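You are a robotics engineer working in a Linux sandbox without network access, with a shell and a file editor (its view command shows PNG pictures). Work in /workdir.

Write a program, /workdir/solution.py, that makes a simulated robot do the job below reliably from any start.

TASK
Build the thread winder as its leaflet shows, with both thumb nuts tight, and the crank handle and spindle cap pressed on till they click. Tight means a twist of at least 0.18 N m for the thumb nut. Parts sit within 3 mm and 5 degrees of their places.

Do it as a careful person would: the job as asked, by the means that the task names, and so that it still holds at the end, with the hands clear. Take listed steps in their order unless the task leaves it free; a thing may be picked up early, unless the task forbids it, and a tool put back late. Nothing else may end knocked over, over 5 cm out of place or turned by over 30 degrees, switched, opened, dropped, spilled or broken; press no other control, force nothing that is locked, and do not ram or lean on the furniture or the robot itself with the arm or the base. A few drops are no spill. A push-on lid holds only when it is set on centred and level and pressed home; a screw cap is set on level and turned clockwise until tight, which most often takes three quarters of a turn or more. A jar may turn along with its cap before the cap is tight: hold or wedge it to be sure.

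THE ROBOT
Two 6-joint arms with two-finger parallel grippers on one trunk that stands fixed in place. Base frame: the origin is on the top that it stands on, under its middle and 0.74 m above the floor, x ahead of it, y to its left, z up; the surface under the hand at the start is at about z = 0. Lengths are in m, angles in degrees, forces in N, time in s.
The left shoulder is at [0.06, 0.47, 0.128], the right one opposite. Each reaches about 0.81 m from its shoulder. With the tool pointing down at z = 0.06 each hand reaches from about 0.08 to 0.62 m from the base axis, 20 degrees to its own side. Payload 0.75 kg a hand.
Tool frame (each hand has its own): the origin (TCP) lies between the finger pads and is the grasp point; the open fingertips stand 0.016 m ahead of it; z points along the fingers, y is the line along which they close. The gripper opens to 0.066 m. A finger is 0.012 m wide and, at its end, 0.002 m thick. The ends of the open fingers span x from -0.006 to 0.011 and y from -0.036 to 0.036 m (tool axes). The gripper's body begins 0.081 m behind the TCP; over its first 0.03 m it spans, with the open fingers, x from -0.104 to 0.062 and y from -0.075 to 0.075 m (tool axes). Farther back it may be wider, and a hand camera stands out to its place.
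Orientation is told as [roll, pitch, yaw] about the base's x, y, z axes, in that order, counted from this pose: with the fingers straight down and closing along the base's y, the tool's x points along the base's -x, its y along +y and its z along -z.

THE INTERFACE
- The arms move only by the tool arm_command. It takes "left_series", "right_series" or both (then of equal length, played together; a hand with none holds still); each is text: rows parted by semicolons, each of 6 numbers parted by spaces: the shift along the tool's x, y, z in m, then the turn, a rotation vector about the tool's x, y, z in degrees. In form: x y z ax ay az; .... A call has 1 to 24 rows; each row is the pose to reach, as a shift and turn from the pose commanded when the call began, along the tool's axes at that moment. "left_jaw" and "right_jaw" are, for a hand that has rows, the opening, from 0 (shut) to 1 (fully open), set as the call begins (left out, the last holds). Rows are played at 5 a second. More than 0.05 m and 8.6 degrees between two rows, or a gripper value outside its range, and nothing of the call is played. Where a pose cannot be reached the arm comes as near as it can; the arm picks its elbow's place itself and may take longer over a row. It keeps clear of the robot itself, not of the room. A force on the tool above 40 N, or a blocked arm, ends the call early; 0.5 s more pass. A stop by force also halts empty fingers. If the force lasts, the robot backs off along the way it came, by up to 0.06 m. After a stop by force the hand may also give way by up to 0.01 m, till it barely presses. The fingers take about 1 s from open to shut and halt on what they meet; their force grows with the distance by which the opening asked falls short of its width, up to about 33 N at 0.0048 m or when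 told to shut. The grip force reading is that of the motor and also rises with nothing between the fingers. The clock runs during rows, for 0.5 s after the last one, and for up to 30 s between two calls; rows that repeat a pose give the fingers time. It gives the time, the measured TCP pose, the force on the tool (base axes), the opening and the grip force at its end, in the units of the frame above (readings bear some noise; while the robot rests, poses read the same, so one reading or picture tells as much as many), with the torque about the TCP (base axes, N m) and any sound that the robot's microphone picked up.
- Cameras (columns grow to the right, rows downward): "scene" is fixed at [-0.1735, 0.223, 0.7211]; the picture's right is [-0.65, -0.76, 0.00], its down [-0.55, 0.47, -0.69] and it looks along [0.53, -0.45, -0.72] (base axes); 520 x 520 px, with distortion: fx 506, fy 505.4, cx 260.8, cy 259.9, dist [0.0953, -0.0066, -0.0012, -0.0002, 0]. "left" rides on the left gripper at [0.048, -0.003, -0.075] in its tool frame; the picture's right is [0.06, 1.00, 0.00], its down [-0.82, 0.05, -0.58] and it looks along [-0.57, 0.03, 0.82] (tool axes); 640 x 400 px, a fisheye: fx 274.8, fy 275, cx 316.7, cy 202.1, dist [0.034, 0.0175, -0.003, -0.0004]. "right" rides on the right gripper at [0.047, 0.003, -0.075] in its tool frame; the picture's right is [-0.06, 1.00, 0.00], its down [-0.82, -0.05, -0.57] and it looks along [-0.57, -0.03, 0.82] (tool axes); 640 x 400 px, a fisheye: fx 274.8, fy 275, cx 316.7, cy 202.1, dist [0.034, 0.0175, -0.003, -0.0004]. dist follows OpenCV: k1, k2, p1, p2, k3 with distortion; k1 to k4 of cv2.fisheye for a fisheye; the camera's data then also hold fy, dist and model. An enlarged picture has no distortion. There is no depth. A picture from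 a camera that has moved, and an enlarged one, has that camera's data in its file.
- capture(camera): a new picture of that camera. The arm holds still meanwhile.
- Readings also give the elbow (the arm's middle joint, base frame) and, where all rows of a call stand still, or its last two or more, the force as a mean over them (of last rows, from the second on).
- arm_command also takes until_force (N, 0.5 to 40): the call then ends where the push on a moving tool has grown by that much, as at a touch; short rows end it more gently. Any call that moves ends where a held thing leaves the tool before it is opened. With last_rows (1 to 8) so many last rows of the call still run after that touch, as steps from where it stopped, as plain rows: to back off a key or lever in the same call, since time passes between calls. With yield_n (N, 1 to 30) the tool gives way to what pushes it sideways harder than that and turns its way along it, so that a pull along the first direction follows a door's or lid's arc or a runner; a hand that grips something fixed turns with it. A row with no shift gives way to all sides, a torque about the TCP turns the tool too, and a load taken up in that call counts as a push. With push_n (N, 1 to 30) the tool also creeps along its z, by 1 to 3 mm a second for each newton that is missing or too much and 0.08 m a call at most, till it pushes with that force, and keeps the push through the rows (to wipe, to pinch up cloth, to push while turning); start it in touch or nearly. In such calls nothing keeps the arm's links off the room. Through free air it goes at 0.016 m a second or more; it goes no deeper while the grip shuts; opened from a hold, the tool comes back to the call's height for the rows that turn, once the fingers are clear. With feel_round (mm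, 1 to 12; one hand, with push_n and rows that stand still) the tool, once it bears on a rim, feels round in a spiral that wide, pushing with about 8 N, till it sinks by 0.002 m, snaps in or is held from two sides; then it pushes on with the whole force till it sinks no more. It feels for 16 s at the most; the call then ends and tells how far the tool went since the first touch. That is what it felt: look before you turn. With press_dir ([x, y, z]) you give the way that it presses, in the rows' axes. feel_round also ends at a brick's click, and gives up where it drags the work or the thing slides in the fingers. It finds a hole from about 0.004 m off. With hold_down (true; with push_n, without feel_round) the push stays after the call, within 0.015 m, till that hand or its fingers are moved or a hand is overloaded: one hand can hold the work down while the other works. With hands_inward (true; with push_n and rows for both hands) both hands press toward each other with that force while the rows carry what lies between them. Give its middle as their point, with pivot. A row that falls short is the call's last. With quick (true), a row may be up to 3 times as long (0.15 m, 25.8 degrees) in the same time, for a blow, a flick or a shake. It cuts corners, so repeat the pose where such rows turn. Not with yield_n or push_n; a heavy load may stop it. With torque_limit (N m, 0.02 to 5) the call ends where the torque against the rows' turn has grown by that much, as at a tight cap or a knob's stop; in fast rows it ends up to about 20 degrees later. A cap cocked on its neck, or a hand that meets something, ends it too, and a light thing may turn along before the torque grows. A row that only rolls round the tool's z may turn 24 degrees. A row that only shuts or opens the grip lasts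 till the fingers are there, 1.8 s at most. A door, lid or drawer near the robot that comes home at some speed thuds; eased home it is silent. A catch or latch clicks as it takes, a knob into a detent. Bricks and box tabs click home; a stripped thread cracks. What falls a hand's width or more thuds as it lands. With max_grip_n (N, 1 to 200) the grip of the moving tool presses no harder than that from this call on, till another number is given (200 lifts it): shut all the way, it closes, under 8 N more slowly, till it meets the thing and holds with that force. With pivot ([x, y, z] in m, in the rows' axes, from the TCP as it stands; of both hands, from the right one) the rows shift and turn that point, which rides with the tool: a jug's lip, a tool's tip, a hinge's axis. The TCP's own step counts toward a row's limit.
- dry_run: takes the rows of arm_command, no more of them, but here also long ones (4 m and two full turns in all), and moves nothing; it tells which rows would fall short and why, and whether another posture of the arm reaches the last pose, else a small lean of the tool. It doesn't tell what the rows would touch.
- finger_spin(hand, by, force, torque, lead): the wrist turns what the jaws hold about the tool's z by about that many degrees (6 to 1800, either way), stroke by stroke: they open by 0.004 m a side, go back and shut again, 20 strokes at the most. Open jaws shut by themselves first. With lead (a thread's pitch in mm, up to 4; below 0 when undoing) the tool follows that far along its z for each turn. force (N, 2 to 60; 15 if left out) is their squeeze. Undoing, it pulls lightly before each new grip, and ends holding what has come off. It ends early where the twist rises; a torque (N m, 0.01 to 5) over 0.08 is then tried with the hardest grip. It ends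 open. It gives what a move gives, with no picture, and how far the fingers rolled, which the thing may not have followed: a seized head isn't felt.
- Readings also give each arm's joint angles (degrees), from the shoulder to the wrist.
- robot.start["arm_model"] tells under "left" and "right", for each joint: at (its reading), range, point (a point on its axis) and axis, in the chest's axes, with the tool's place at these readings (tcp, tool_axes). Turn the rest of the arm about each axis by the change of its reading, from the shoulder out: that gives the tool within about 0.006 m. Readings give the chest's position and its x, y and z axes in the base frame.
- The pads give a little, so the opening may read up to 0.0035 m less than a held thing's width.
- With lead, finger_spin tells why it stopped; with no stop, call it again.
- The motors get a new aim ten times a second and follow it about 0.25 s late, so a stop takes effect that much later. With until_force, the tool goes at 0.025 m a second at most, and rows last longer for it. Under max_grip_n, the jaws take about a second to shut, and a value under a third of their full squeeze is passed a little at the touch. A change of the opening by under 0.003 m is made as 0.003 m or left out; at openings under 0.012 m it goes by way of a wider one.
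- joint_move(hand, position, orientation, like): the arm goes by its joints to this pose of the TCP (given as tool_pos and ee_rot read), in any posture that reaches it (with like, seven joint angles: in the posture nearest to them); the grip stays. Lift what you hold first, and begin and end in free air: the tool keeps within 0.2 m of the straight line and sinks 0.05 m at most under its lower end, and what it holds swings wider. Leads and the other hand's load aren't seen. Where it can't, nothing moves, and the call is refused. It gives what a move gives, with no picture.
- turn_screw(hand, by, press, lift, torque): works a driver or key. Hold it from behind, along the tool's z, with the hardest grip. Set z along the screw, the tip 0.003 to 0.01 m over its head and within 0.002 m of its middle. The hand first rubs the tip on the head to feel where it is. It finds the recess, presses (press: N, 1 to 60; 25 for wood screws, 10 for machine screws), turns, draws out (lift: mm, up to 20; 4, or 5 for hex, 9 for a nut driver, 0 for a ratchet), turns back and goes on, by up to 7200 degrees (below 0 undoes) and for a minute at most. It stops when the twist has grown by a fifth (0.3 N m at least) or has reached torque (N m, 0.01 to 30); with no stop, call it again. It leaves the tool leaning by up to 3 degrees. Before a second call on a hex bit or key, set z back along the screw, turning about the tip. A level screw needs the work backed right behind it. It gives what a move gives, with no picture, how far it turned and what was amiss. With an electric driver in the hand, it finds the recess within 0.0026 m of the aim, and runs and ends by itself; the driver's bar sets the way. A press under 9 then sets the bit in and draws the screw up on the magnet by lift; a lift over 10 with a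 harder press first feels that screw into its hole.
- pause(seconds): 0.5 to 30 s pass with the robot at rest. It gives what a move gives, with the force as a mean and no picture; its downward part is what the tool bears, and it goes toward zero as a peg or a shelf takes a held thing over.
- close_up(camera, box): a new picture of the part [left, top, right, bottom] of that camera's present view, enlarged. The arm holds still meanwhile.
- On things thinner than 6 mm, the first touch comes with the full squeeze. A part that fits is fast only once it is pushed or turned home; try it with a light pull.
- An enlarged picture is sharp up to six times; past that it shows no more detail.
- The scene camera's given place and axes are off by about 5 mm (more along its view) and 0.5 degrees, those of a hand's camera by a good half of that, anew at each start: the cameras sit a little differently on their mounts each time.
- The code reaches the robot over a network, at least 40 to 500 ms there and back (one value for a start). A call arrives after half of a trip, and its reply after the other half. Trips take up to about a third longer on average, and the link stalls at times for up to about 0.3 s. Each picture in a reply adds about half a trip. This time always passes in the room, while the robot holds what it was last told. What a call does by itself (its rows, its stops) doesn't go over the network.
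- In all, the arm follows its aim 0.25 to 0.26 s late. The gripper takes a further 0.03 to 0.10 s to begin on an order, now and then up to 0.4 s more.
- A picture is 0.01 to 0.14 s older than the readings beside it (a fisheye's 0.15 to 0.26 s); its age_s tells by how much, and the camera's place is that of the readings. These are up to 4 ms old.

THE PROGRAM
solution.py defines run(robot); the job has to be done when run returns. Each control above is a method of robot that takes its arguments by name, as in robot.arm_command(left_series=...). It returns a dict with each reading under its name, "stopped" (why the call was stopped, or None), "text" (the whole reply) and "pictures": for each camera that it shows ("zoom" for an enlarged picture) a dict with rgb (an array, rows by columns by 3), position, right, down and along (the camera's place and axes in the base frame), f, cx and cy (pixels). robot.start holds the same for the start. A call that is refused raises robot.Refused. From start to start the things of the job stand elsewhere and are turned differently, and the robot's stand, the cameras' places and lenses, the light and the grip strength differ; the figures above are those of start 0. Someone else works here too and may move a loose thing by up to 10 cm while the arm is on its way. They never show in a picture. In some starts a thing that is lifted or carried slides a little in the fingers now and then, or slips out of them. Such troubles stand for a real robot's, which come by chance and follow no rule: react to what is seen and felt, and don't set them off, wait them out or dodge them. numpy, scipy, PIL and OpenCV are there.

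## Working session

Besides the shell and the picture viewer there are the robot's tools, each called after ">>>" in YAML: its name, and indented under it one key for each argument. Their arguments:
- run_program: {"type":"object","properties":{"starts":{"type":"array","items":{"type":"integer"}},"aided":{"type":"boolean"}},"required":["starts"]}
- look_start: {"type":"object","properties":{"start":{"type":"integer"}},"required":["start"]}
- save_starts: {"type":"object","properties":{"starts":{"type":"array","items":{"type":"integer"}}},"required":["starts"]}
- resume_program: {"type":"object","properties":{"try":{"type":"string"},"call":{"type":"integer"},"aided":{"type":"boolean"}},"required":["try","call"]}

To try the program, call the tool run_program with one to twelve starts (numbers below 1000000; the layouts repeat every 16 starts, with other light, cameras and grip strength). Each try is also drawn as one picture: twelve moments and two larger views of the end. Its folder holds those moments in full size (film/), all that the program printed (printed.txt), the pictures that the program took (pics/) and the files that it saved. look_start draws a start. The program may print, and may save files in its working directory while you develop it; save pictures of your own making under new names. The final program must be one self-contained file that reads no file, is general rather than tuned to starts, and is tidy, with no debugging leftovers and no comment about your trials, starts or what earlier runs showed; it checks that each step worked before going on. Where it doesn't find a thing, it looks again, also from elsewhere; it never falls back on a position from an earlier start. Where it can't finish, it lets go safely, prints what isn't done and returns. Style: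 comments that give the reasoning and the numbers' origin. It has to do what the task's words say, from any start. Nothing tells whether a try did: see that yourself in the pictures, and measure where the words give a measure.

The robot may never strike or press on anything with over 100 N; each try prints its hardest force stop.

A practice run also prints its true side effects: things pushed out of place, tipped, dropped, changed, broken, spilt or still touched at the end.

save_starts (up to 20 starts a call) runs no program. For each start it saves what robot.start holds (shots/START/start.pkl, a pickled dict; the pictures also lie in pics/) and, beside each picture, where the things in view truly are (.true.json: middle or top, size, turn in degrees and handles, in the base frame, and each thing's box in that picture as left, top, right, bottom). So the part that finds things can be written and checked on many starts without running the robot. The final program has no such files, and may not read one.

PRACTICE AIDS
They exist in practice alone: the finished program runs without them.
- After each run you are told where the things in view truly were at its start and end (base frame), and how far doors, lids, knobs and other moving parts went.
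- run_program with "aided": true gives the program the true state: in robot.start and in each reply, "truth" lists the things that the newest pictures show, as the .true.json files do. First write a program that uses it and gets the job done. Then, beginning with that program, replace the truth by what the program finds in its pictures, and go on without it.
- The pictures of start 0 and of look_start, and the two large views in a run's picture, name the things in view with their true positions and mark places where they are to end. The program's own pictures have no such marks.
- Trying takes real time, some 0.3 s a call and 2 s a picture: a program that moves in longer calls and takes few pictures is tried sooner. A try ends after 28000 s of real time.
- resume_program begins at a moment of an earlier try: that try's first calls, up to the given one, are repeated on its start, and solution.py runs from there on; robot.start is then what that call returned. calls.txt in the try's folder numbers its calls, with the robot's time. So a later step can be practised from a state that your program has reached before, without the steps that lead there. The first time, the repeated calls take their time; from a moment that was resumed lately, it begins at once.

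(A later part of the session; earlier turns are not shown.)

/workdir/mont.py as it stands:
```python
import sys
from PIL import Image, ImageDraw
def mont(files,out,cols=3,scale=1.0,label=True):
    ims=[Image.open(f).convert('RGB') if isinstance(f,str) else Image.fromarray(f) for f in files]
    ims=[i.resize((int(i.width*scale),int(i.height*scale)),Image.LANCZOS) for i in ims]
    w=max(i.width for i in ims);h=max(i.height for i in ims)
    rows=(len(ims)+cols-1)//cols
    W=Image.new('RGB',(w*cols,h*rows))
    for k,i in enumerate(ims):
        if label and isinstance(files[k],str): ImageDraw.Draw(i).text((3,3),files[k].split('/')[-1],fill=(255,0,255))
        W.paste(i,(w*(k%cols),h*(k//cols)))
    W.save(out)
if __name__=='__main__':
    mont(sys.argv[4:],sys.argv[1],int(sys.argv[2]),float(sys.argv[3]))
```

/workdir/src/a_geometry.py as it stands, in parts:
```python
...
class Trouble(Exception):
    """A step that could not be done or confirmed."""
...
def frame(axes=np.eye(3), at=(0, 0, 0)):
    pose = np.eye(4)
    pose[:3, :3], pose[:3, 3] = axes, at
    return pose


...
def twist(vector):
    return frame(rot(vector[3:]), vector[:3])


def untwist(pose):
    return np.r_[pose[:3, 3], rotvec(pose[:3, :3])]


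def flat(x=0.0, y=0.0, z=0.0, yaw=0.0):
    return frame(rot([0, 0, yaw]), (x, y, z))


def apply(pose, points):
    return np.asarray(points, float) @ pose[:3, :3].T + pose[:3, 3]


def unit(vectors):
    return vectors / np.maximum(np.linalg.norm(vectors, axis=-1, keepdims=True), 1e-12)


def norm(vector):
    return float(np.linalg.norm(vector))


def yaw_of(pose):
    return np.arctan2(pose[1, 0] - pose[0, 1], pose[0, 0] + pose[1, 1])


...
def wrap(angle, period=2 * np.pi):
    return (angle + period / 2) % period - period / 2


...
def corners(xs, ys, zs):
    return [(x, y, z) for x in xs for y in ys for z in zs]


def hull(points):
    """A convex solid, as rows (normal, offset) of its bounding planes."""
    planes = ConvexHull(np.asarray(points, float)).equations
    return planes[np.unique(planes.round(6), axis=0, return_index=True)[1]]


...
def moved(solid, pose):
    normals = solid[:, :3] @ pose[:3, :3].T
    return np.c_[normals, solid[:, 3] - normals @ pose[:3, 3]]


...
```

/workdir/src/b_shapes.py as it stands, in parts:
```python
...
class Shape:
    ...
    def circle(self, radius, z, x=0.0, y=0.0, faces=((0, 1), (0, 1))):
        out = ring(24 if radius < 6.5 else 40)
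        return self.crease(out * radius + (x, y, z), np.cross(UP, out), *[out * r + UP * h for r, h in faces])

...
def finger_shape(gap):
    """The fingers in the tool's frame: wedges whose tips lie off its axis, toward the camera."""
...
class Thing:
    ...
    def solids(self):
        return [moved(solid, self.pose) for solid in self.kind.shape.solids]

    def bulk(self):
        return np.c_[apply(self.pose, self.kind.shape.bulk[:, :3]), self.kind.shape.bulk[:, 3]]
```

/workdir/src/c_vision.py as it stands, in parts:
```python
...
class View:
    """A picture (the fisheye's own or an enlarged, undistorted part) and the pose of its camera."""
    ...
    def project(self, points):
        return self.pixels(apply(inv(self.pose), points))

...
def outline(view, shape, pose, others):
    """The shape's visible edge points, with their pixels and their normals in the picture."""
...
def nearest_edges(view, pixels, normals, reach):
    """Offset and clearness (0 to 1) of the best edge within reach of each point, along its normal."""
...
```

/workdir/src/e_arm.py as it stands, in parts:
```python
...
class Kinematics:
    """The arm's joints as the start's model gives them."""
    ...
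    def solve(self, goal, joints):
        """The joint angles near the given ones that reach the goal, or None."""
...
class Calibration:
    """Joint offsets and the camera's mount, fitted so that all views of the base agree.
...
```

```bash
cd /workdir; cat solution.py; ls runs; ls runs/014_start16 runs/014_start16/*/ | head -60; cat /tmp/t5.py; cat dev/util.py
```

```text
import sys; sys.path.insert(0,'/workdir/dev')
from lib0 import *
def run(robot):
    a=Arm(robot,'right'); out=[]
    B=np.array([t for t in robot.start['truth'] if t['name']=='winder base'][0]['centre'])
    l=Arm(robot,'left'); l.jm([0.2,0.4,0.28],[0,0,0])
    def shot(tag,boxes=()):
        r=robot.pause(seconds=0.5)
        out.append((tag,r,[robot.capture(camera='right')['pictures']['right']]+[robot.close_up(camera='right',box=b)['pictures']['zoom'] for b in boxes]))
    for p,rpy in (([0.27,-0.22,0.27],[0,15,0]),([0.27,-0.45,0.27],[0,15,0]),([0.27,-0.02,0.25],[0,10,0])):
        a.jm(p,rpy);shot('survey',[[140,40,500,400]])
    a.jm([0.33,-0.22,0.25],[0,-10,0]);shot('leaf')
    for yaw,dy,tilt in ((-90,0.05,0),(90,-0.05,0),(0,0,0),(-60,0.06,20)):
        a.jm([B[0]-(0.02 if yaw==0 else 0),B[1]+dy,0.15],[0,tilt,yaw]);shot('calib',[[190,90,450,350]] if yaw==90 else [])
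    a.go(a.cp,jaw=0.3,hold=6);shot('fing',[[190,90,450,350]])
    pickle.dump((robot.start,out),open('out.pkl','wb'))
002_start1
003_start1
004_start2
005_start5
006_start5
007_start5
008_start0
008_start2
008_start5
008_start7
009_start2
009_start3
009_start5
009_start6
010_start2
010_start3
010_start5
010_start6
011_start2
011_start5
012_start5
013_start5
014_start16
014_start17
014_start18
014_start19
014_start20
014_start21
014_start22
014_start23
runs/014_start16:
calls.txt
film
film.png
log.txt
out.pkl
pics
printed.txt
solution.py

runs/014_start16/film/:
00_0s.png
01_5s.png
02_5s.png
03_12s.png
04_17s.png
05_17s.png
06_25s.png
07_25s.png
08_31s.png
09_37s.png
10_37s.png
11_39s.png

runs/014_start16/pics/:
000_left.json
000_left.png
000_right.json
000_right.png
000_scene.json
000_scene.png
004_right.json
004_right.png
005_zoom.json
005_zoom.png
009_right.json
009_right.png
010_zoom.json
010_zoom.png
014_right.json
014_right.png
015_zoom.json
015_zoom.png
019_right.json
019_right.png
022_right.json
022_right.png
026_right.json
026_right.png
027_zoom.json
027_zoom.png
031_right.json
031_right.png
034_right.json
034_right.png
038_right.json
038_right.png
039_zoom.json
039_zoom.png
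exec(open('/workdir/dev/load.py').read())
D=pickle.load(open('/workdir/dev/survey.pkl','rb'))
stat={}
for s,d in D.items():
    G=d['base']@inv(d['things'][0][1]);t0=time.time();truth=[(k,G@T) for k,T in d['things']]+[('leaflet',G@flat(505,-210))]
    for name,kind in KINDS.items():
        hits=set()
        for i,(vs,fg) in enumerate(d['views'][:3]):
            v=vs[1];t1=time.time()
            for sc,T in patches(kind,v,fg,0.3)[:5]:
                f=identify(kind,T,[v],fg)
                dist=[(norm((f.pose-Tt)[:2,3]),n,k) for n,(k,Tt) in enumerate(truth)];e,n,k=min(x for x in dist if x[2]==name)
                ok=e<(50 if name=='leaflet' else 10);stat.setdefault(name,[]).append((ok,sc,f.share,f.count,min(dist)[2] if min(dist)[0]<40 else '-',s,i,e))
                if ok: hits.add(n)
        if len(hits)<kind.count: print('miss',s,name)
    print(s,'%.1fs'%(time.time()-t0))
for k,L in stat.items():
    print(k);print('   T',' '.join('%.2f/%.2f'%x[1:3] for x in sorted(L,key=lambda x:x[1]+x[2]) if x[0])[:130],'maxerr %.1f'%max(x[7] for x in L if x[0]))
    print('   F',' '.join('%.2f/%.2f(%s)'%(x[1],x[2],x[4]) for x in sorted(L,key=lambda x:-x[1]-x[2]) if not x[0])[:150])
import sys,json,pickle,glob; sys.path.insert(0,'/workdir/dev'); sys.path.insert(0,'/workdir')
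from geo import *
from PIL import Image
from mont import mont
np.set_printoptions(suppress=True,linewidth=200,precision=3)
R0=np.diag([-1.,1,-1])
def rpy2R(r): return Rotation.from_euler('xyz',r,degrees=True).as_matrix()@R0
def tool(r,side='right'): return frame(rpy2R(r[side+'_ee_rot']),r[side+'_tool_pos'])
def loadpic(f):
    j=json.load(open(f[:-4]+'.json'));j['rgb']=np.array(Image.open(f).convert('RGB'));return j
def vec(T): return np.r_[T[:3,3]*1000,np.degrees(rotvec(T[:3,:3]))]
def bundle(make,g,free,obs,reach,sig_pose,prior_sd=1.0,verbose=True):
    """obs: dicts with views,T,others,(arg). One Gauss-Newton round over shape params and poses."""
    nf=len(free);S=np.zeros((nf,nf));rhs=np.zeros(nf);store=[];res=[];cache={}
    for o in obs:
        arg=o.get('arg',())
        if arg not in cache: cache[arg]=(make(g,*arg),[make({**g,k:g[k]+1e-3},*arg) for k in free])
        sh,var=cache[arg];A=[];b=[];w=[]
        for v in o['views']:
            P,uv,n,ww,ok=outline(v,sh,o['T'],o.get('others',()))
            if len(P)==0: continue
            d,c=nearest_edge(v,uv,n,reach);eye=apply(inv(o['T']),v.pose[:3,3]);C=inv(v.pose)@o['T']
            cols=[]
            for s2 in var:
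                try: cols.append(((v.pixels(apply(C,s2.edges(eye,keep=sh.kept)[0][ok]))-uv)*n).sum(1)/1e-3)
                except IndexError: cols.append(np.zeros(len(P)))
            A.append(np.c_[np.einsum('ni,nij->nj',n,jacobian(v,o['T'],P,np.zeros(3))),np.array(cols).T]);b.append(d);w.append(ww*c/(1+(d/(0.3*reach))**2));res.append(d[c>0.25])
        if not A: store.append(None);continue
        A,b,w=map(np.concatenate,(A,b,w));H=A.T@(A*w[:,None]);r=A.T@(w*b)
        sp=np.maximum(np.array(o.get('sig',sig_pose),float),1e-8);H[:6,:6]+=np.diag(sp**-2)
        if 'T0' in o: D=inv(o['T0'])@o['T'];r[:6]-=np.r_[D[:3,3],rotvec(D[:3,:3])]/sp**2
        Hi=np.linalg.inv(H[:6,:6]);S+=H[6:,6:]-H[6:,:6]@Hi@H[:6,6:];rhs+=r[6:]-H[6:,:6]@Hi@r[:6];store.append((Hi,H[:6,6:],r[:6]))
    x=np.linalg.solve(S+np.eye(nf)/prior_sd**2,rhs)
    for k,d in zip(free,x): g[k]=float(g[k]+d)
    for o,st in zip(obs,store):
        if st: o['T']=o['T']@twist(st[0]@(st[2]-st[1]@x))
    res=np.concatenate(res)
    if verbose: print('reach',reach,'n',len(res),'med',np.median(abs(res)).round(3),'step',abs(x).max().round(3))
```

View /workdir/start0/pics/000_scene.png

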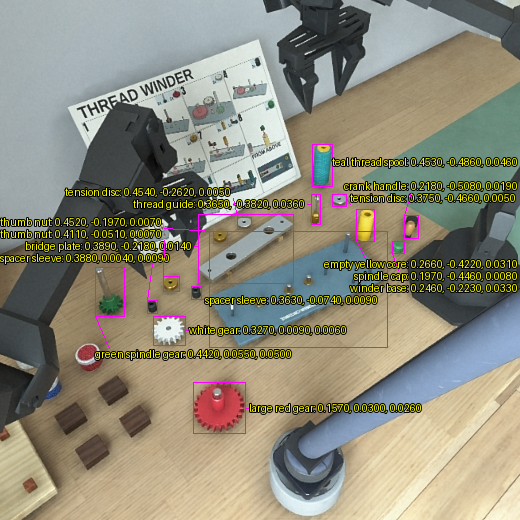

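```bash
cd /workdir; cat dev/lib0.py; cat /tmp/t2.py; ls shots pics | head -60; cat shots/0/pics/*scene.true.json 2>/dev/null | python3 -c "
import json,sys
for t in json.load(sys.stdin): print(t)" | head -40
```

```text
import numpy as np, pickle, time
from scipy.spatial.transform import Rotation as Rot
LOG=open("log.txt","a")
R0=np.diag([-1.,1,-1])
def rpy2R(r): return Rot.from_euler('xyz',r,degrees=True).as_matrix()@R0
def R2rpy(R): return Rot.from_matrix(R@R0).as_euler('xyz',degrees=True)
class Arm:
    def __init__(s,robot,side):
        s.r=robot;s.side=side;s.last=robot.start
        s.cp,s.cR=s.pose(); s.log=[]
    def pose(s): return np.array(s.last[s.side+'_tool_pos']),rpy2R(s.last[s.side+'_ee_rot'])
    def note(s,tag):
        l=s.last;d=s.side
        print(file=LOG,flush=True,*(tag,'t',l['time_s'],'cmd',s.cp.round(4),R2rpy(s.cR).round(1),'err',((np.array(l[d+'_tool_pos'])-s.cp)*1000).round(1),(np.array(l[d+'_ee_rot'])-R2rpy(s.cR)).round(1),'F',l[d+'_contact_force'],'gap',l[d+'_finger_gap'],l[d+'_grasp_force'],l["stopped"]))
    def jm(s,p,rpy):
        s.last=s.r.joint_move(hand=s.side,position=list(map(float,p)),orientation=list(map(float,rpy)))
        s.cp=np.array(p,float);s.cR=rpy2R(rpy);s.note('jm');return s.last
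    def go(s,p,rpy=None,jaw=None,step=0.03,hold=0,**kw):
        R=s.cR if rpy is None else rpy2R(rpy)
        d=s.cR.T@(np.array(p)-s.cp); w=Rot.from_matrix(s.cR.T@R).as_rotvec(degrees=True)
        n=max(1,int(np.ceil(max(np.linalg.norm(d)/step,np.linalg.norm(w)/8))))
        rows=[np.r_[d,w]*min(1,(i+1)/n) for i in range(n+hold)]
        a={s.side+'_series':'; '.join(' '.join('%.5f'%v for v in r) for r in rows)}
        if jaw is not None:a[s.side+'_jaw']=jaw
        s.last=s.r.arm_command(**a,**kw);s.cp=np.array(p,float);s.cR=R;s.note('go');return s.last
def sproj(p,X):
    d=np.array(X)-p['position']; x=d@p['right']/(d@p['along']); y=d@p['down']/(d@p['along'])
    r2=x*x+y*y;k=p['dist'];s=1+k[0]*r2+k[1]*r2*r2
    return p['cx']+p['f']*x*s,p['cy']+p['fy']*y*s
exec(open('/workdir/dev/load.py').read())
def tool(r): return frame(Rotation.from_euler('xyz',r['right_ee_rot'],degrees=True).as_matrix()@DOWN,1000*np.array(r['right_tool_pos']))
DATA={}
for s in range(16,24):
    st,out=pickle.load(open(f'/workdir/runs/014_start{s}/out.pkl','rb'));K=Kinematics(st,'right');t0=time.time()
    M0=inv(tool(st))@View(st['pictures']['right']).pose;ms=[]
    for tag,r,pics in (out[5],out[8]):
        v=View(pics[1]);v.pose=M0;f=locate(finger_shape(r['right_finger_gap']*1000),np.eye(4),[v],spread(2.5,1,1));ms.append(inv(f.pose)@M0)
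    cal=Calibration(K,ms[0]);things=true_things(st['truth']);B=things[0][1];cal.bases.append(B);sh=[]
    def views(i):
        tag,r,pics=out[i];q=K.solve(tool(r),DEG*np.array(r['right_joint angles'])[JOINTS]);T=K.forward(q+cal.offsets)[0];vs=[View(p) for p in pics]
        for v in vs: v.pose=T@cal.mount
        return q,vs,[moved(x,T) for x in finger_shape(r['right_finger_gap']*1000).solids]
    for n,i in enumerate((0,6,4,5,7,1)):
        q,vs,fg=views(i);f=locate(KINDS['base'].shape,cal.bases[0],vs,spread(20,3,4) if n==0 else spread(6,2,2),fg,tries=4);d=vec(inv(cal.bases[0])@f.pose)
        cal.add(q,vs[0].pose,f);sh.append('%.2f/%.1f/%.1f'%(f.share,norm(d[:3]),norm(d[3:])))
    print(s,'fing diff',vec(inv(ms[0])@ms[1]),'mount',vec(inv(ms[0])@cal.mount),'off',cal.offsets/DEG,*sh,'%.1fs'%(time.time()-t0))
    res=np.array([vec(inv(K.forward(j+cal.offsets)[0]@cal.mount)@cal.bases[0]@seen) for j,seen,w,i in cal.sightings]);print('    rms',np.sqrt((res**2).mean(0)),'base',vec(inv(B)@cal.bases[0]))
    DATA[s]=dict(views=[views(i)[1:] for i in range(8)],things=things,base=cal.bases[0],shoulder=K.points[0],off=cal.offsets)
for d in DATA.values():
    for vs,fg in d['views']:
        for v in vs: v.cache={}
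pickle.dump(DATA,open('/workdir/dev/survey.pkl','wb'))
pics:
a.png
all0.png
all1.png
b.png
leafA.png
leafB.png

shots:
0
1
10
11
12
13
14
15
2
3
4
5
6
7
8
9
time_s
things
```

```bash
cd /workdir; python3 - <<'E'
import pickle,numpy as np
np.set_printoptions(suppress=True,precision=3,linewidth=200)
s=pickle.load(open('shots/0/start.pkl','rb'))
print(s.keys())
for side in ('right','left'):
    m=s['arm_model'][side]
    for k,v in m.items(): print(side,k,np.array(v).tolist())
print(s['text'][:1500])
E
ls /tmp/*.png | head -80
```

```text
dict_keys(['stopped', 'text', 'time_s', 'left_tool_pos', 'left_ee_rot', 'left_contact_force', 'left_torque', 'left_finger_gap', 'left_grasp_force', 'left_joint angles', 'left_elbow', 'right_tool_pos', 'right_ee_rot', 'right_contact_force', 'right_torque', 'right_finger_gap', 'right_grasp_force', 'right_joint angles', 'right_elbow', 'chest position', 'chest axes', 'pictures', 'arm_model'])
right at [28.23, -8.01, 0.0, 80.92, 0.06, 108.18, 28.14]
right range [[-175.0, 175.0], [-104.0, 70.0], [0.0, 0.0], [2.0, 178.0], [-175.0, 175.0], [-105.0, 126.0], [-175.0, 175.0]]
right point [[0.06, -0.47, -0.048], [0.06, -0.47, 0.0], [0.06, -0.47, 0.0], [0.0751, -0.4619, 0.3054], [0.2436, -0.3714, 0.3642], [0.3278, -0.3262, 0.3936], [0.326, -0.3271, 0.2888]]
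right axis [[0.0, 0.0, 1.0], [-0.473, 0.8811, 0.0], [0.0, 0.0, 0.0], [-0.473, 0.8811, 0.0], [0.8422, 0.4521, 0.2939], [-0.4733, 0.8809, 0.001], [-0.0173, -0.0081, -0.9998]]
right slides [False, False, False, False, False, False, False]
right tcp [0.3244, -0.3279, 0.1939]
right tool_axes [[-0.9999, -0.001, 0.0165], [-0.0012, 1.0, -0.0081], [-0.0165, -0.0081, -0.9998]]
left at [64.13, 41.41, 0.0, 29.38, 0.04, 110.58, 63.58]
left range [[-175.0, 175.0], [-104.0, 70.0], [0.0, 0.0], [2.0, 178.0], [-175.0, 175.0], [-105.0, 126.0], [-175.0, 175.0]]
left point [[0.06, 0.47, -0.048], [0.06, 0.47, 0.0], [0.06, 0.47, 0.0], [0.1661, 0.2513, 0.1856], [0.2485, 0.0813, 0.2514], [0.2897, -0.0036, 0.2843], [0.2886, -0.0014, 0.1796]]
left axis [[0.0, 0.0, -1.0], [0.8998, 0.4364, 0.0], [0.0, 0.0, 0.0], [0.8998, 0.4364, 0.0], [-0.4121, 0.8497, -0.329], [0.8998, 0.4362, -0.0006], [0.011, -0.0214, 0.9997]]
left slides [False, False, False, False, False, False, False]
left tcp [0.2876, 0.0006, 0.0846]
left tool_axes [[-0.9999, 0.0089, 0.0104], [0.0091, 0.9997, 0.0213], [-0.0102, 0.0213, -0.9997]]
time_s: 0.0
left_tool_pos: [0.2878, 0.0007, 0.2125]
left_ee_rot: [1.2, 0.6, -0.5]
left_contact_force: [0.8, -1.0, 1.3]
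left_torque: [0.09, 0.04, -0.01]
left_finger_gap: 0.066
left_grasp_force: 0.1
left_joint angles: [64.1, 41.4, 0.0, 29.4, 0.0, 110.6, 63.6]
left_elbow: [0.166, 0.251, 0.3138]
right_tool_pos: [0.3247, -0.3279, 0.322]
right_ee_rot: [-0.5, 0.9, 0.1]
right_contact_force: [0.5, 2.0, -0.2]
right_torque: [0.01, 0.0, 0.0]
right_finger_gap: 0.066
right_grasp_force: 0.1
right_joint angles: [28.2, -8.0, 0.0, 80.9, 0.1, 108.2, 28.1]
right_elbow: [0.0749, -0.462, 0.4328]
chest position: [0.0001, -0.0001, 0.128]
chest axes: [[1.0, 0.0004, 0.0], [-0.0004, 1.0, 0.0], [0.0, 0.0, 1.0]]
/tmp/a.png
/tmp/b.png
/tmp/fit.png
/tmp/leaf.png
/tmp/parts.png
```

View /workdir/pics/leafA.png

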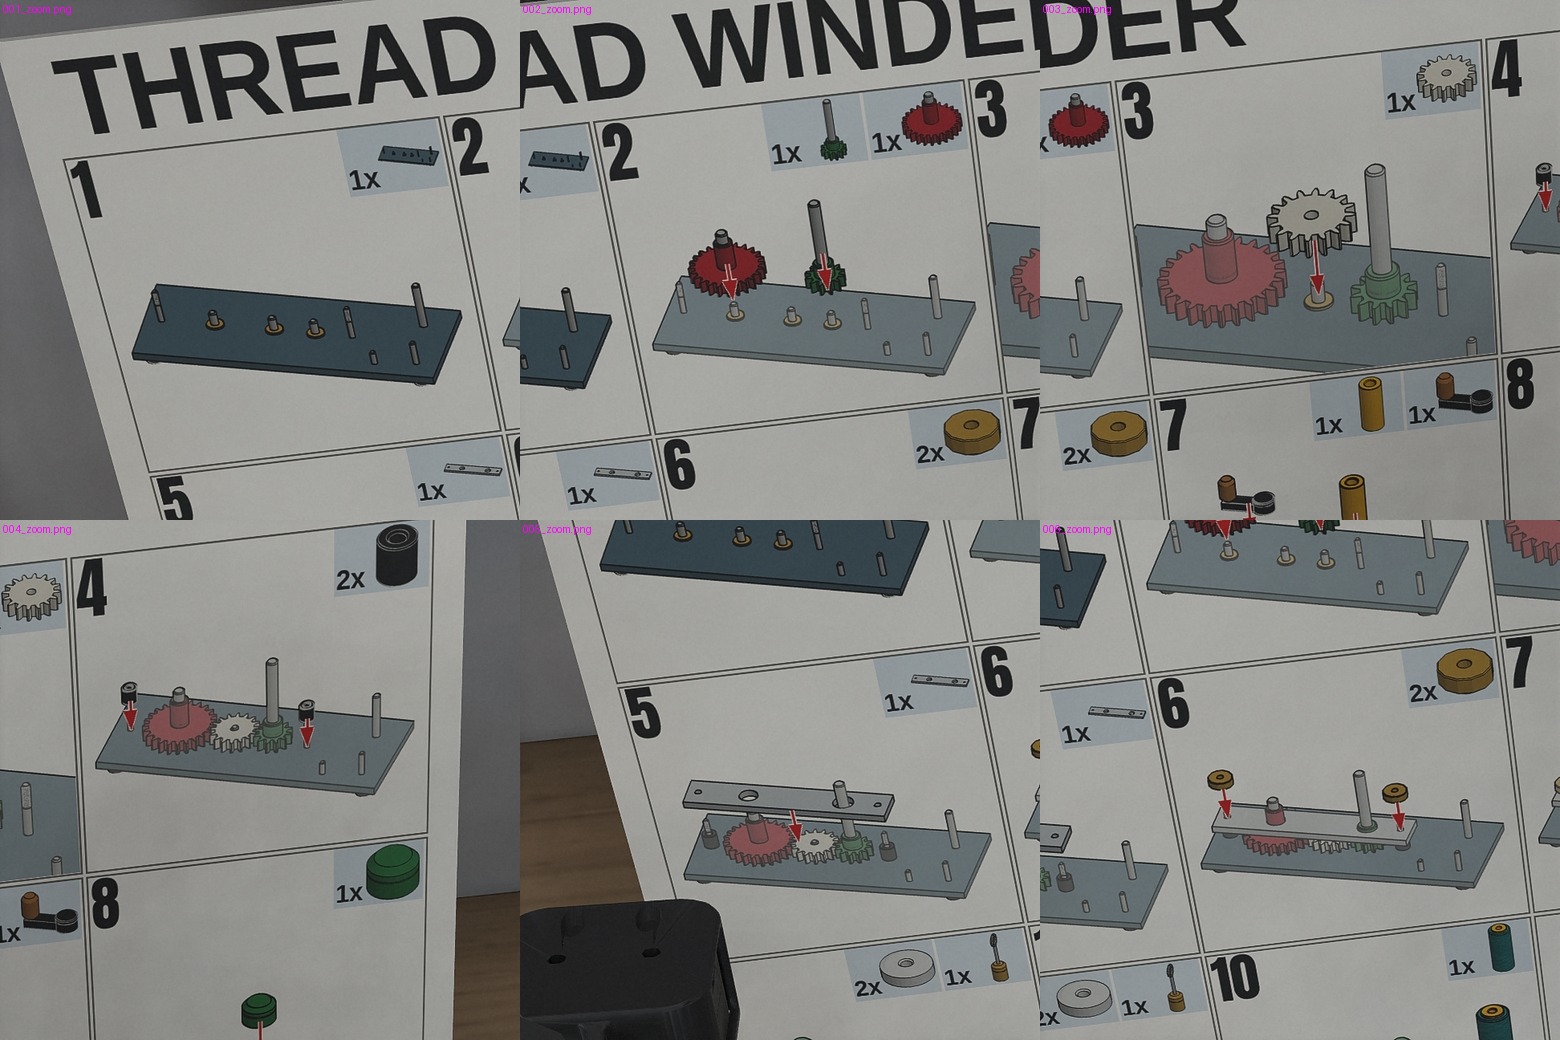

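```bash
cd /workdir; python3 - <<'E'
import json
d=json.load(open('shots/0/pics/000_scene.true.json'))
for t in d['things']: print({k:v for k,v in t.items() if k!='box'})
E
python3 mont.py /tmp/a.png 3 0.8 runs/014_start17/pics/004_right.png runs/014_start17/pics/009_right.png runs/014_start17/pics/014_right.png runs/014_start17/pics/019_right.png runs/014_start17/pics/022_right.png runs/014_start17/pics/031_right.png
```

```text
{'name': 'winder base', 'centre': [0.246, -0.223, 0.033], 'size': [0.31, 0.12, 0.066], 'yaw': -101.0, 'tilt': 0, 'foot_top_z': [0.0, 0.066]}
{'name': 'large red gear', 'centre': [0.157, 0.03, 0.026], 'size': [0.077, 0.077, 0.052], 'yaw': -95.0, 'tilt': 0, 'foot_top_z': [0.0, 0.052]}
{'name': 'white gear', 'centre': [0.327, 0.009, 0.006], 'size': [0.052, 0.052, 0.012], 'yaw': -65.0, 'tilt': 0, 'foot_top_z': [0.0, 0.012]}
{'name': 'green spindle gear', 'centre': [0.442, 0.055, 0.05], 'size': [0.041, 0.041, 0.099], 'yaw': -77.0, 'tilt': 0, 'foot_top_z': [0.0, 0.099]}
{'name': 'bridge plate', 'centre': [0.389, -0.218, 0.014], 'size': [0.218, 0.042, 0.008], 'yaw': -87.0, 'tilt': 0, 'foot_top_z': [0.01, 0.018]}
{'name': 'spacer sleeve', 'centre': [0.363, -0.074, 0.009], 'size': [0.016, 0.016, 0.017], 'yaw': -73.0, 'tilt': 0, 'foot_top_z': [0.0, 0.017]}
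{'name': 'spacer sleeve', 'centre': [0.388, 0.004, 0.009], 'size': [0.016, 0.016, 0.017], 'yaw': -67.0, 'tilt': 0, 'foot_top_z': [0.0, 0.017]}
{'name': 'empty yellow core', 'centre': [0.266, -0.422, 0.031], 'size': [0.027, 0.027, 0.062], 'yaw': -99.0, 'tilt': 0, 'foot_top_z': [0.0, 0.062]}
{'name': 'thread guide', 'centre': [0.365, -0.382, 0.036], 'size': [0.018, 0.018, 0.072], 'yaw': -119.0, 'tilt': 0, 'foot_top_z': [0.0, 0.072]}
{'name': 'tension disc', 'centre': [0.454, -0.262, 0.005], 'size': [0.03, 0.03, 0.009], 'yaw': -91.0, 'tilt': 0, 'foot_top_z': [0.0, 0.009]}
{'name': 'tension disc', 'centre': [0.375, -0.466, 0.005], 'size': [0.03, 0.03, 0.009], 'yaw': -123.0, 'tilt': 0, 'foot_top_z': [0.0, 0.009]}
{'name': 'teal thread spool', 'centre': [0.453, -0.486, 0.046], 'size': [0.037, 0.037, 0.092], 'yaw': -101.0, 'tilt': 0, 'foot_top_z': [0.0, 0.092]}
{'name': 'thumb nut', 'centre': [0.411, -0.051, 0.007], 'size': [0.027, 0.027, 0.013], 'yaw': 81.0, 'tilt': 0, 'foot_top_z': [0.0, 0.013]}
{'name': 'thumb nut', 'centre': [0.452, -0.197, 0.007], 'size': [0.027, 0.027, 0.013], 'yaw': 90.0, 'tilt': 0, 'foot_top_z': [0.0, 0.013]}
{'name': 'crank handle', 'centre': [0.218, -0.508, 0.019], 'size': [0.061, 0.024, 0.038], 'yaw': -63.0, 'tilt': 0, 'foot_top_z': [0.0, 0.038]}
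{'name': 'spindle cap', 'centre': [0.197, -0.446, 0.008], 'size': [0.022, 0.022, 0.015], 'yaw': 109.0, 'tilt': 0, 'foot_top_z': [0.0, 0.015]}Traceback (most recent call last):
  File "/workdir/mont.py", line 14, in <module>
    mont(sys.argv[4:],sys.argv[1],int(sys.argv[2]),float(sys.argv[3]))
    ~~~~^^^^^^^^^^^^^^^^^^^^^^^^^^^^^^^^^^^^^^^^^^^^^^^^^^^^^^^^^^^^^^
  File "/workdir/mont.py", line 4, in mont
    ims=[Image.open(f).convert('RGB') if isinstance(f,str) else Image.fromarray(f) for f in files]
         ~~~~~~~~~~^^^
    fp = builtins.open(filename, "rb")
FileNotFoundError: [Errno 2] No such file or directory: 'runs/014_start17/pics/019_right.png'
```

View /tmp/a.png

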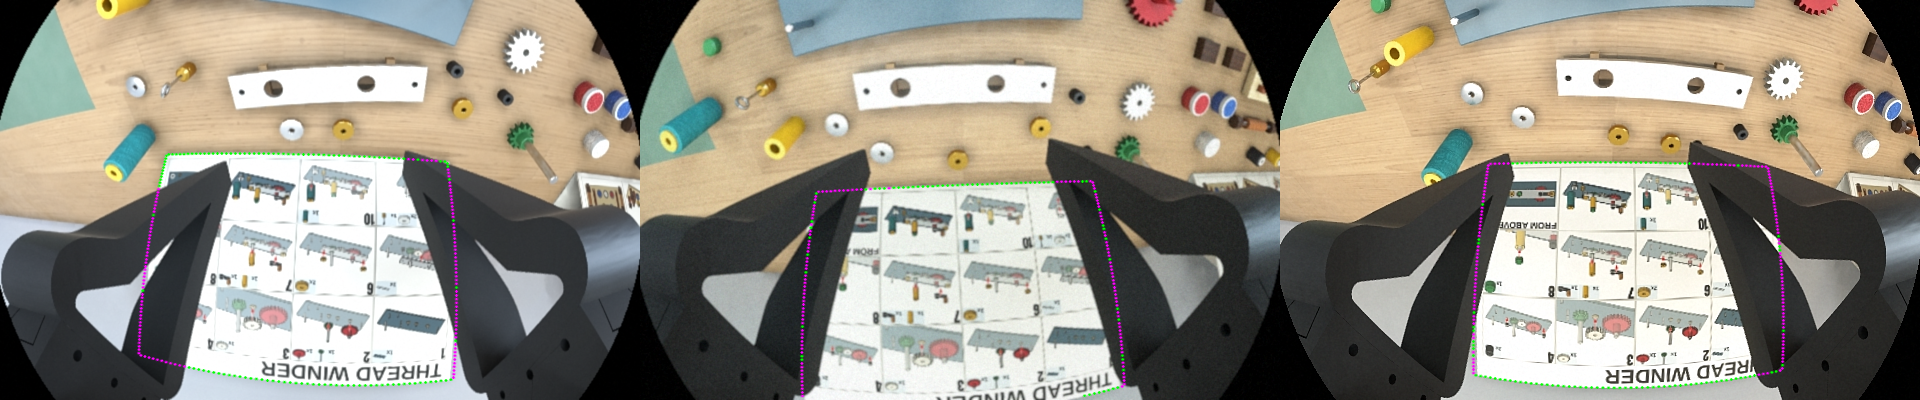

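```bash
cd /workdir; cat runs/014_start16/pics/004_right.json; echo; cat runs/014_start16/pics/005_zoom.json; echo; cat runs/014_start16/calls.txt | head -12 | cut -c1-220; grep -l close_up runs/*/solution.py | head -20; for f in runs/008_start0/pics/*zoom.json; do python3 -c "
import json,sys;j=json.load(open('$f'));print({k:j[k] for k in j if k in ('camera','f','cx','cy','along','box','width','height')})"; done | head -8; python3 - <<'E'
import pickle
st,out=pickle.load(open('/workdir/runs/014_start16/out.pkl','rb'))
print(out[0][1]['text']); print({k:v for k,v in out[0][2][1].items() if k!='rgb'})
E
```

```text
{"position": [0.2453, -0.2186, 0.3489], "right": [0.0594, 0.9977, -0.0322], "down": [0.9418, -0.0453, 0.3329], "along": [0.3307, -0.0502, -0.9424], "f": 274.8, "cx": 316.7, "cy": 202.1, "fy": 275.0, "dist": [0.034, 0.0175, -0.003, -0.0004], "model": "fisheye", "age_s": 0.194}
{"position": [0.2453, -0.2185, 0.349], "right": [0.0594, 0.9977, -0.0321], "down": [0.9418, -0.0453, 0.333], "along": [0.3308, -0.05, -0.9424], "f": 350.9, "cx": 311.9, "cy": 278.2, "age_s": 0.217}
1 2.3 s joint_move
2 3.5 s joint_move
3 4.7 s pause
4 5.0 s capture
5 5.4 s close_up
6 7.3 s joint_move
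7 8.5 s pause
8 8.8 s capture
9 9.2 s close_up
10 11.8 s joint_move
11 13.1 s pause
12 13.3 s capture
runs/003_start1/solution.py
runs/004_start2/solution.py
runs/005_start5/solution.py
runs/006_start5/solution.py
runs/007_start5/solution.py
runs/008_start0/solution.py
runs/008_start2/solution.py
runs/008_start5/solution.py
runs/008_start7/solution.py
runs/009_start2/solution.py
runs/009_start3/solution.py
runs/009_start5/solution.py
runs/009_start6/solution.py
runs/010_start2/solution.py
runs/010_start3/solution.py
runs/010_start5/solution.py
runs/010_start6/solution.py
runs/014_start16/solution.py
runs/014_start17/solution.py
runs/014_start18/solution.py
{'along': [0.4383, 0.3634, -0.8221], 'f': 542.8, 'cx': 608.6, 'cy': 596.0}
{'along': [0.4383, 0.3634, -0.8221], 'f': 530.9, 'cx': 15.2, 'cy': 594.4}
{'along': [0.7989, -0.0345, -0.6005], 'f': 542.8, 'cx': 608.6, 'cy': 596.0}
{'along': [0.799, -0.0344, -0.6004], 'f': 530.9, 'cx': 15.2, 'cy': 594.4}
{'along': [0.4493, 0.3527, -0.8209], 'f': 542.8, 'cx': 608.6, 'cy': 596.0}
{'along': [0.4494, 0.3527, -0.8208], 'f': 530.9, 'cx': 15.2, 'cy': 594.4}
{'along': [-0.5073, 0.1279, -0.8522], 'f': 542.8, 'cx': 608.6, 'cy': 596.0}
{'along': [-0.5073, 0.1279, -0.8523], 'f': 530.9, 'cx': 15.2, 'cy': 594.4}
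time_s: 4.7
left_tool_pos: [0.2003, 0.3989, 0.2783]
left_ee_rot: [0.4, 0.5, -0.1]
left_contact_force: [2.6, -2.8, 4.3]
left_mean force: [2.67, -3.48, 4.46]
left_torque: [-0.03, -0.01, 0.1]
left_finger_gap: 0.066
left_grasp_force: 0.0
left_joint angles: [27.1, -36.6, 0.0, 112.4, -0.1, 104.9, 26.9]
left_elbow: [-0.057, 0.5303, 0.404]
right_tool_pos: [0.2702, -0.2222, 0.2639]
right_ee_rot: [-0.9, 15.7, -0.3]
right_contact_force: [-5.1, -6.2, -4.2]
right_mean force: [-5.69, -5.89, -5.43]
right_torque: [0.08, -0.13, 0.03]
right_finger_gap: 0.066
right_grasp_force: 0.0
right_joint angles: [43.5, 1.2, 0.0, 83.2, 10.7, 107.5, 45.8]
right_elbow: [0.1079, -0.425, 0.427]
chest position: [0.0002, -0.0, 0.1279]
chest axes: [[1.0, 0.0, 0.0], [0.0, 1.0, 0.0], [0.0, 0.0, 1.0]]
{'position': array([ 0.2453, -0.2185,  0.349 ]), 'right': array([ 0.0594,  0.9977, -0.0321]), 'down': array([ 0.9418, -0.0453,  0.333 ]), 'along': array([ 0.3308, -0.05  , -0.9424]), 'f': 350.9, 'cx': 311.9, 'cy': 278.2, 'age_s': 0.217}Exception ignored on flushing sys.stdout:
BrokenPipeError: [Errno 32] Broken pipe
Exception ignored on flushing sys.stdout:
BrokenPipeError: [Errno 32] Broken pipe
Exception ignored on flushing sys.stdout:
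BrokenPipeError: [Errno 32] Broken pipe
Exception ignored on flushing sys.stdout:
BrokenPipeError: [Errno 32] Broken pipe
Exception ignored on flushing sys.stdout:
BrokenPipeError: [Errno 32] Broken pipe
Exception ignored on flushing sys.stdout:
BrokenPipeError: [Errno 32] Broken pipe
Exception ignored on flushing sys.stdout:
BrokenPipeError: [Errno 32] Broken pipe
Exception ignored on flushing sys.stdout:
BrokenPipeError: [Errno 32] Broken pipe
Exception ignored on flushing sys.stdout:
BrokenPipeError: [Errno 32] Broken pipe
Exception ignored on flushing sys.stdout:
BrokenPipeError: [Errno 32] Broken pipe
Exception ignored on flushing sys.stdout:
BrokenPipeError: [Errno 32] Broken pipe
Exception ignored on flushing sys.stdout:
BrokenPipeError: [Errno 32] Broken pipe
Exception ignored on flushing sys.stdout:
BrokenPipeError: [Errno 32] Broken pipe
Exception ignored on flushing sys.stdout:
BrokenPipeError: [Errno 32] Broken pipe
Exception ignored on flushing sys.stdout:
BrokenPipeError: [Errno 32] Broken pipe
Exception ignored on flushing sys.stdout:
BrokenPipeError: [Errno 32] Broken pipe
```

```bash
cd /workdir; cat > src/f_hand.py <<'E'
class Hand:
    """The right arm, steered joint by joint, and its camera.

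    A joint rests anywhere within the slack of its friction around its aim plus a sag. So each move
    aims past the goal by that slack, and its last row goes back to the middle, where nothing creeps.
    Slack and sag begin at their usual values and are learnt from where the joints come to rest.
    """

    STIFFNESS = 1000 * np.array([70, 115, 130, 70, 30, 30])  # N mm a radian, from pressing on the table

    def __init__(self, robot):
        self.robot, self.kinematics = robot, Kinematics(robot.start, "right")
        self.sag = DEG * np.array([0, 0.7, 0.5, 0, 0, 0])
        self.slack = DEG * np.array([0.3, 0.5, 0.4, 0.17, 0.15, 0.2])
        self.take(robot.start)
        self.aim = self.read - self.sag
        self.lens = View(robot.start["pictures"]["right"])
        self.calibration = Calibration(self.kinematics, inv(self.kinematics.forward(self.read)[0]) @ self.lens.pose)

    def take(self, reply):
        """The tool's pose is read more finely than the joints are, so they are worked back from it."""
        axes = Rotation.from_euler("xyz", reply["right_ee_rot"], degrees=True).as_matrix() @ DOWN
        rough = DEG * np.array(reply["right_joint angles"])[JOINTS]
        fine = self.kinematics.solve(frame(axes, 1000 * np.array(reply["right_tool_pos"])), rough)
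        self.read = rough if fine is None else fine
        self.reply, self.gap = reply, 1000 * reply["right_finger_gap"]
        return reply

    @property
    def joints(self):
        return self.read + self.calibration.offsets

    @property
    def pose(self):
        return self.kinematics.forward(self.joints)[0]

    def reach(self, goal, near=None):
        """Joint angles for the pose, or None; a nearly straight elbow would not follow well."""
        if near is None:
            dx, dy, _ = apply(goal, (0, 0, -200)) - self.kinematics.points[0]
            bearing = np.arctan2(dy, dx)
            near = np.array([bearing, 0.5, 1.1, 0, 1.6, wrap(bearing - yaw_of(goal @ frame(DOWN)))])
        joints = self.kinematics.solve(goal, near)
        if joints is None:
            return None
        low, high = self.kinematics.limits + DEG * np.array([[3, 3, 8, 3, 3, 3], [-3] * 6])
        read = joints - self.calibration.offsets
        return joints if (read > low).all() and (read < high).all() and joints[2] > low[2] else None

    def play(self, aims, pace=40, **options):
        """Plays joint aims as rows, with more rows between them where a step would be too long."""
        forward, rows, last = self.kinematics.forward, [], self.aim
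        for aim in aims:
            step = untwist(inv(forward(last)[0]) @ forward(aim)[0])
            count = int(max(norm(step[:3]) / pace, norm(step[3:]) / (7.5 * DEG), abs(aim - last).max() / (7.5 * DEG))) + 1
            rows += list(np.linspace(last, aim, count + 1)[1:])
            last = aim
        for part in np.array_split(rows, (len(rows) + 23) // 24):
            back = inv(forward(self.aim)[0])
            steps = [untwist(back @ forward(aim)[0]) / np.repeat([1000, DEG], 3) for aim in part]
            self.take(self.robot.arm_command(right_series="; ".join(" ".join(f"{v:.6f}" for v in s) for s in steps), **options))
            self.aim = part[-1]
            log("      play", len(part), "t", self.reply["time_s"], "F", self.reply["right_contact_force"], "gap", self.gap, self.reply["stopped"] or "", *self.reply["text"].split("time_s")[0].split("\n"), *[l for l in self.reply["text"].split("\n") if "sound" in l])  # dev
            if self.reply["stopped"]:
                self.aim = self.read - self.sag
                return False
        return True

    def follow(self, path, learn=True, **options):
        """Moves through the joint angles of the path."""
        aims, last = [], self.joints
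        for joints in path:
            way = np.clip((joints - last) / (0.03 * DEG), -1, 1)
            middle = joints - self.calibration.offsets - self.sag
            aims.append(middle + way * self.slack)
            last = joints
        done = self.play(aims + [aims[-1], middle], **options)
        miss = path[-1] - self.joints
        if done and learn and abs(miss).max() < 2 * DEG:
            self.sag -= 0.6 * miss
            self.slack = np.clip(self.slack + 0.2 * way * miss, 0.05 * DEG, 0.9 * DEG)
        return done

    def line(self, goal, step=12, **options):
        """Moves the tool straight to the pose."""
        start, path = self.pose, [self.joints]
        change = untwist(inv(start) @ goal)
        for share in np.linspace(0, 1, int(max(norm(change[:3]) / step, norm(change[3:]) / (7 * DEG))) + 2)[1:]:
            path.append(self.kinematics.solve(start @ twist(share * change), path[-1]))
            if path[-1] is None:
                raise Trouble("a pose on the way is out of reach")
        return self.follow(path[1:], **options)

    def error(self, goal, points):
        """How far the worst of these points of the tool is from its place; height counts a third."""
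        return np.linalg.norm((apply(self.pose, points) - apply(goal, points)) * (1, 1, 1 / 3), axis=1).max()

    def settle(self, goal, points, within, tries=6):
        self.line(goal)
        trace = [self.error(goal, points)]  # dev
        for _ in range(tries):
            if self.error(goal, points) < within:
                break
            self.line(goal)
            trace.append(self.error(goal, points))  # dev
        log("    settle", np.array(trace), "sag", self.sag / DEG, "slack", self.slack / DEG)  # dev
        return self.error(goal, points)

    def press(self, goal, force):
        """Aims at the pose with a downward force on top; aiming deeper instead would push sideways too."""
        joints = self.kinematics.solve(goal, self.joints)
        aim = joints - self.calibration.offsets - self.sag - force * self.kinematics.forward(joints)[1][2] / self.STIFFNESS
        return self.play([aim, aim], pace=3)

    def jaws(self, gap, **options):
        self.play([self.aim], right_jaw=min(gap / 66, 1), **options)
        return self.gap

    def rest(self):
        self.take(self.robot.pause(seconds=0.5))

    def fingers(self):
        return [moved(solid, self.pose) for solid in finger_shape(self.gap).solids]

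    def box(self, points, least=50):
        """A square part of the camera's picture that holds the points, or None."""
        self.lens.pose = self.pose @ self.calibration.mount
        pixels = self.lens.project(np.asarray(points))
        half = np.clip(np.ptp(pixels, axis=0).max() / 2 + 8, least, 180)
        middle = np.clip((pixels.min(0) + pixels.max(0)) / 2, np.array([60, 0]) + half, np.array([580, 400]) - half)
        return [int(v) for v in np.r_[middle - half, middle + half]]

    def look(self, *boxes):
        """Enlarged pictures (the whole one for None); taken again if a joint slipped meanwhile."""
        for _ in range(3):
            before = self.pose
            views = [View(self.robot.close_up(camera="right", box=box)["pictures"]["zoom"] if box else
                          self.robot.capture(camera="right")["pictures"]["right"]) for box in boxes]
            self.rest()
            if self.error(before, [(0, 0, 60)]) < 0.5:
                break
            log("    look again", self.error(before, [(0, 0, 60)]))  # dev
        for view in views:
            view.pose = self.pose @ self.calibration.mount
        return views


E
cat > src/g_plan.py <<'E'
# ---------------------------------------------------------------- planning

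PAD = 4.5  # the middle of the pads lies this far off the tool's axis, toward the camera
BODY = [corners((-104, 62), (-75, 75), (-81, -111)),  # as the robot's data give it
        corners((30, 68), (-22, 22), (-62, -100)),  # the camera
        corners((-55, 55), (-55, 55), (-111, -245))]  # the wrist


class Room:
    """Tells how far the gripper, and what it holds, stay from the things and from the table."""

    def __init__(self, things, gap, load=()):
        self.bulk = np.concatenate([thing.bulk() for thing in things])
        self.solids = finger_shape(gap).solids + [hull(box) for box in BODY] + list(load)
        self.planes = np.concatenate(self.solids)
        self.starts = np.cumsum([0] + [len(solid) for solid in self.solids[:-1]])
        self.corners = np.concatenate(BODY)

    def at(self, tool, floor=-np.inf):
        """What lies wholly under the floor does not count."""
        near = (self.bulk[:, 2] > floor) & (np.hypot(*(self.bulk[:, :2] - tool[:2, 3]).T) < 260)
        points = apply(inv(tool), self.bulk[near, :3])
        distances = np.maximum.reduceat(points @ self.planes[:, :3].T + self.planes[:, 3], self.starts, axis=1)
        return min((distances.min(1) - self.bulk[near, 3]).min(initial=99), apply(tool, self.corners)[:, 2].min())


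def lifted(pose, by):
    return flat(z=by) @ pose


def backed(tool, by):
    return tool @ flat(z=-by)


def grasp(kind, yaw, pitch, higher=0.0):
    """The tool's pose on the part; a positive pitch leans the body toward the camera's side."""
    axes = rot([0, 0, yaw]) @ rot([0, -pitch, 0]) @ DOWN
    tips = kind.tips + higher
    depth = np.clip((kind.height - tips) / 2, 3, 8)
    tool = frame(axes, -axes @ (PAD, 0, 16 - depth))
    return lifted(tool, tips - apply(tool, [(0, 0, 16), (11, 0, 16)])[:, 2].min())


def raised(hand, joints, level):
    """The same pose at that height, drawn in toward the shoulder as far as the reach asks."""
    pose = hand.kinematics.forward(joints)[0]
    inward = np.r_[unit((hand.kinematics.points[0] - pose[:3, 3])[:2]), 0]
    for shift in range(0, 240, 12):
        found = hand.reach(frame(at=shift * inward + UP * max(level - pose[2, 3], 0)) @ pose, joints)
        if found is not None:
            return found
    return joints


def between(a, b, step=2.5 * DEG):
    """Joint angles from a to b; the wrist's joints swing things less than the arm's do."""
    return np.linspace(a, b, int(abs((b - a) * (1, 1, 1, 0.4, 0.4, 0.4)).max() / step) + 2)[1:]


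def route(hand, room, goal):
    """Up, across and down to the goal's joint angles, no higher than it takes to pass with room to spare."""
    start, forward = hand.joints, hand.kinematics.forward
    ends = [forward(joints)[0] for joints in (start, goal)]
    wanted, ways = min(18, *[0.8 * room.at(end) for end in ends]), []
    for rise in (0, 20, 45, 75, 110, 150):
        level = max(end[2, 3] for end in ends) + rise
        way = [start, raised(hand, start, level), raised(hand, goal, level), goal]
        legs = [[room.at(forward(joints)[0]) for joints in between(a, b)] for a, b in zip(way[:-1], way[1:])]
        across = min(legs[1][1:-1], default=99)
        ways.append((min(min(map(min, legs)) - wanted, across - 15), way))
        if ways[-1][0] >= 0:
            break
    spare, way = max(ways, key=lambda w: w[0])
    log("    route rise", rise, "spare %.1f wanted %.1f" % (spare, wanted))  # dev
    return way[1:]


E
cat > dev/devtools.py <<'E'
# development helpers that the built development program gets in front
import sys,pickle,time,os
sys.path.insert(0,'/workdir')
import numpy as np, cv2
np.set_printoptions(suppress=True,linewidth=220,precision=2)
_LOG=open('log.txt','a');_N=[0]
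def log(*a): print(*a,file=_LOG,flush=True)
def vec(T): return untwist(T)*[1,1,1,1/DEG,1/DEG,1/DEG]
def snap(tag,views,items):
    _N[0]+=1;os.makedirs('fits',exist_ok=True)
    for i,view in enumerate(views):
        img=np.ascontiguousarray(view.rgb.copy())
        for it in items:
            P,uv,n=outline(view,it[0],it[1],it[2] if len(it)>2 else ())
            if len(P)==0: continue
            d,c=nearest_edges(view,uv,n,2)
            for u,dd,cc in zip(uv,d,c):
                cv2.circle(img,tuple(int(v) for v in u*16),12,(0,255,0) if abs(dd)<0.8 and cc>0.25 else (255,0,255),-1,cv2.LINE_AA,4)
        cv2.imwrite('fits/%03d_%d_%s.png'%(_N[0],i,tag.replace(' ','_')),img[...,::-1])
    log('    snap',_N[0],tag)
NAMES={'winder base':'base','large red gear':'red gear','white gear':'white gear','green spindle gear':'green gear','bridge plate':'bridge','spacer sleeve':'sleeve','empty yellow core':'core','thread guide':'thread guide','tension disc':'tension disc','teal thread spool':'spool','thumb nut':'thumb nut','crank handle':'crank','spindle cap':'cap'}
def true_things(truth):
    out=[]
    for t in truth:
        if t['name'] not in NAMES: continue
        k=NAMES[t['name']];T=flat(t['centre'][0]*1000,t['centre'][1]*1000,t['foot_top_z'][0]*1000,t['yaw']*DEG)
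        if k=='crank': T=T@flat(18.6)
        out.append((k,T))
    return out
class Counter:
    """wraps the robot to count its calls"""
    def __init__(s,robot,n=0): s.__dict__.update(robot=robot,n=n,start=robot.start,Refused=robot.Refused)
    def __getattr__(s,name):
        f=getattr(s.robot,name)
        def call(**k):
            r=f(**k);s.n+=1;return r
        return call
E
cat > build.py <<'E'
"""python3 build.py [dev FILE]: joins src/ into solution.py; without 'dev' the lines marked '# dev' are left out."""
import glob,sys
dev=len(sys.argv)>1
text=''.join(open(f).read() for f in sorted(glob.glob('/workdir/src/[a-z]_*.py')))
if dev: text=open('/workdir/dev/devtools.py').read()+text+(open(sys.argv[2]).read() if len(sys.argv)>2 else '')
else: text=''.join(l for l in text.splitlines(True) if not l.rstrip().endswith('# dev')).rstrip()+'\n'
open('/workdir/solution.py','w').write(text);compile(text,'solution.py','exec')
E
```

```text
(no output)
```

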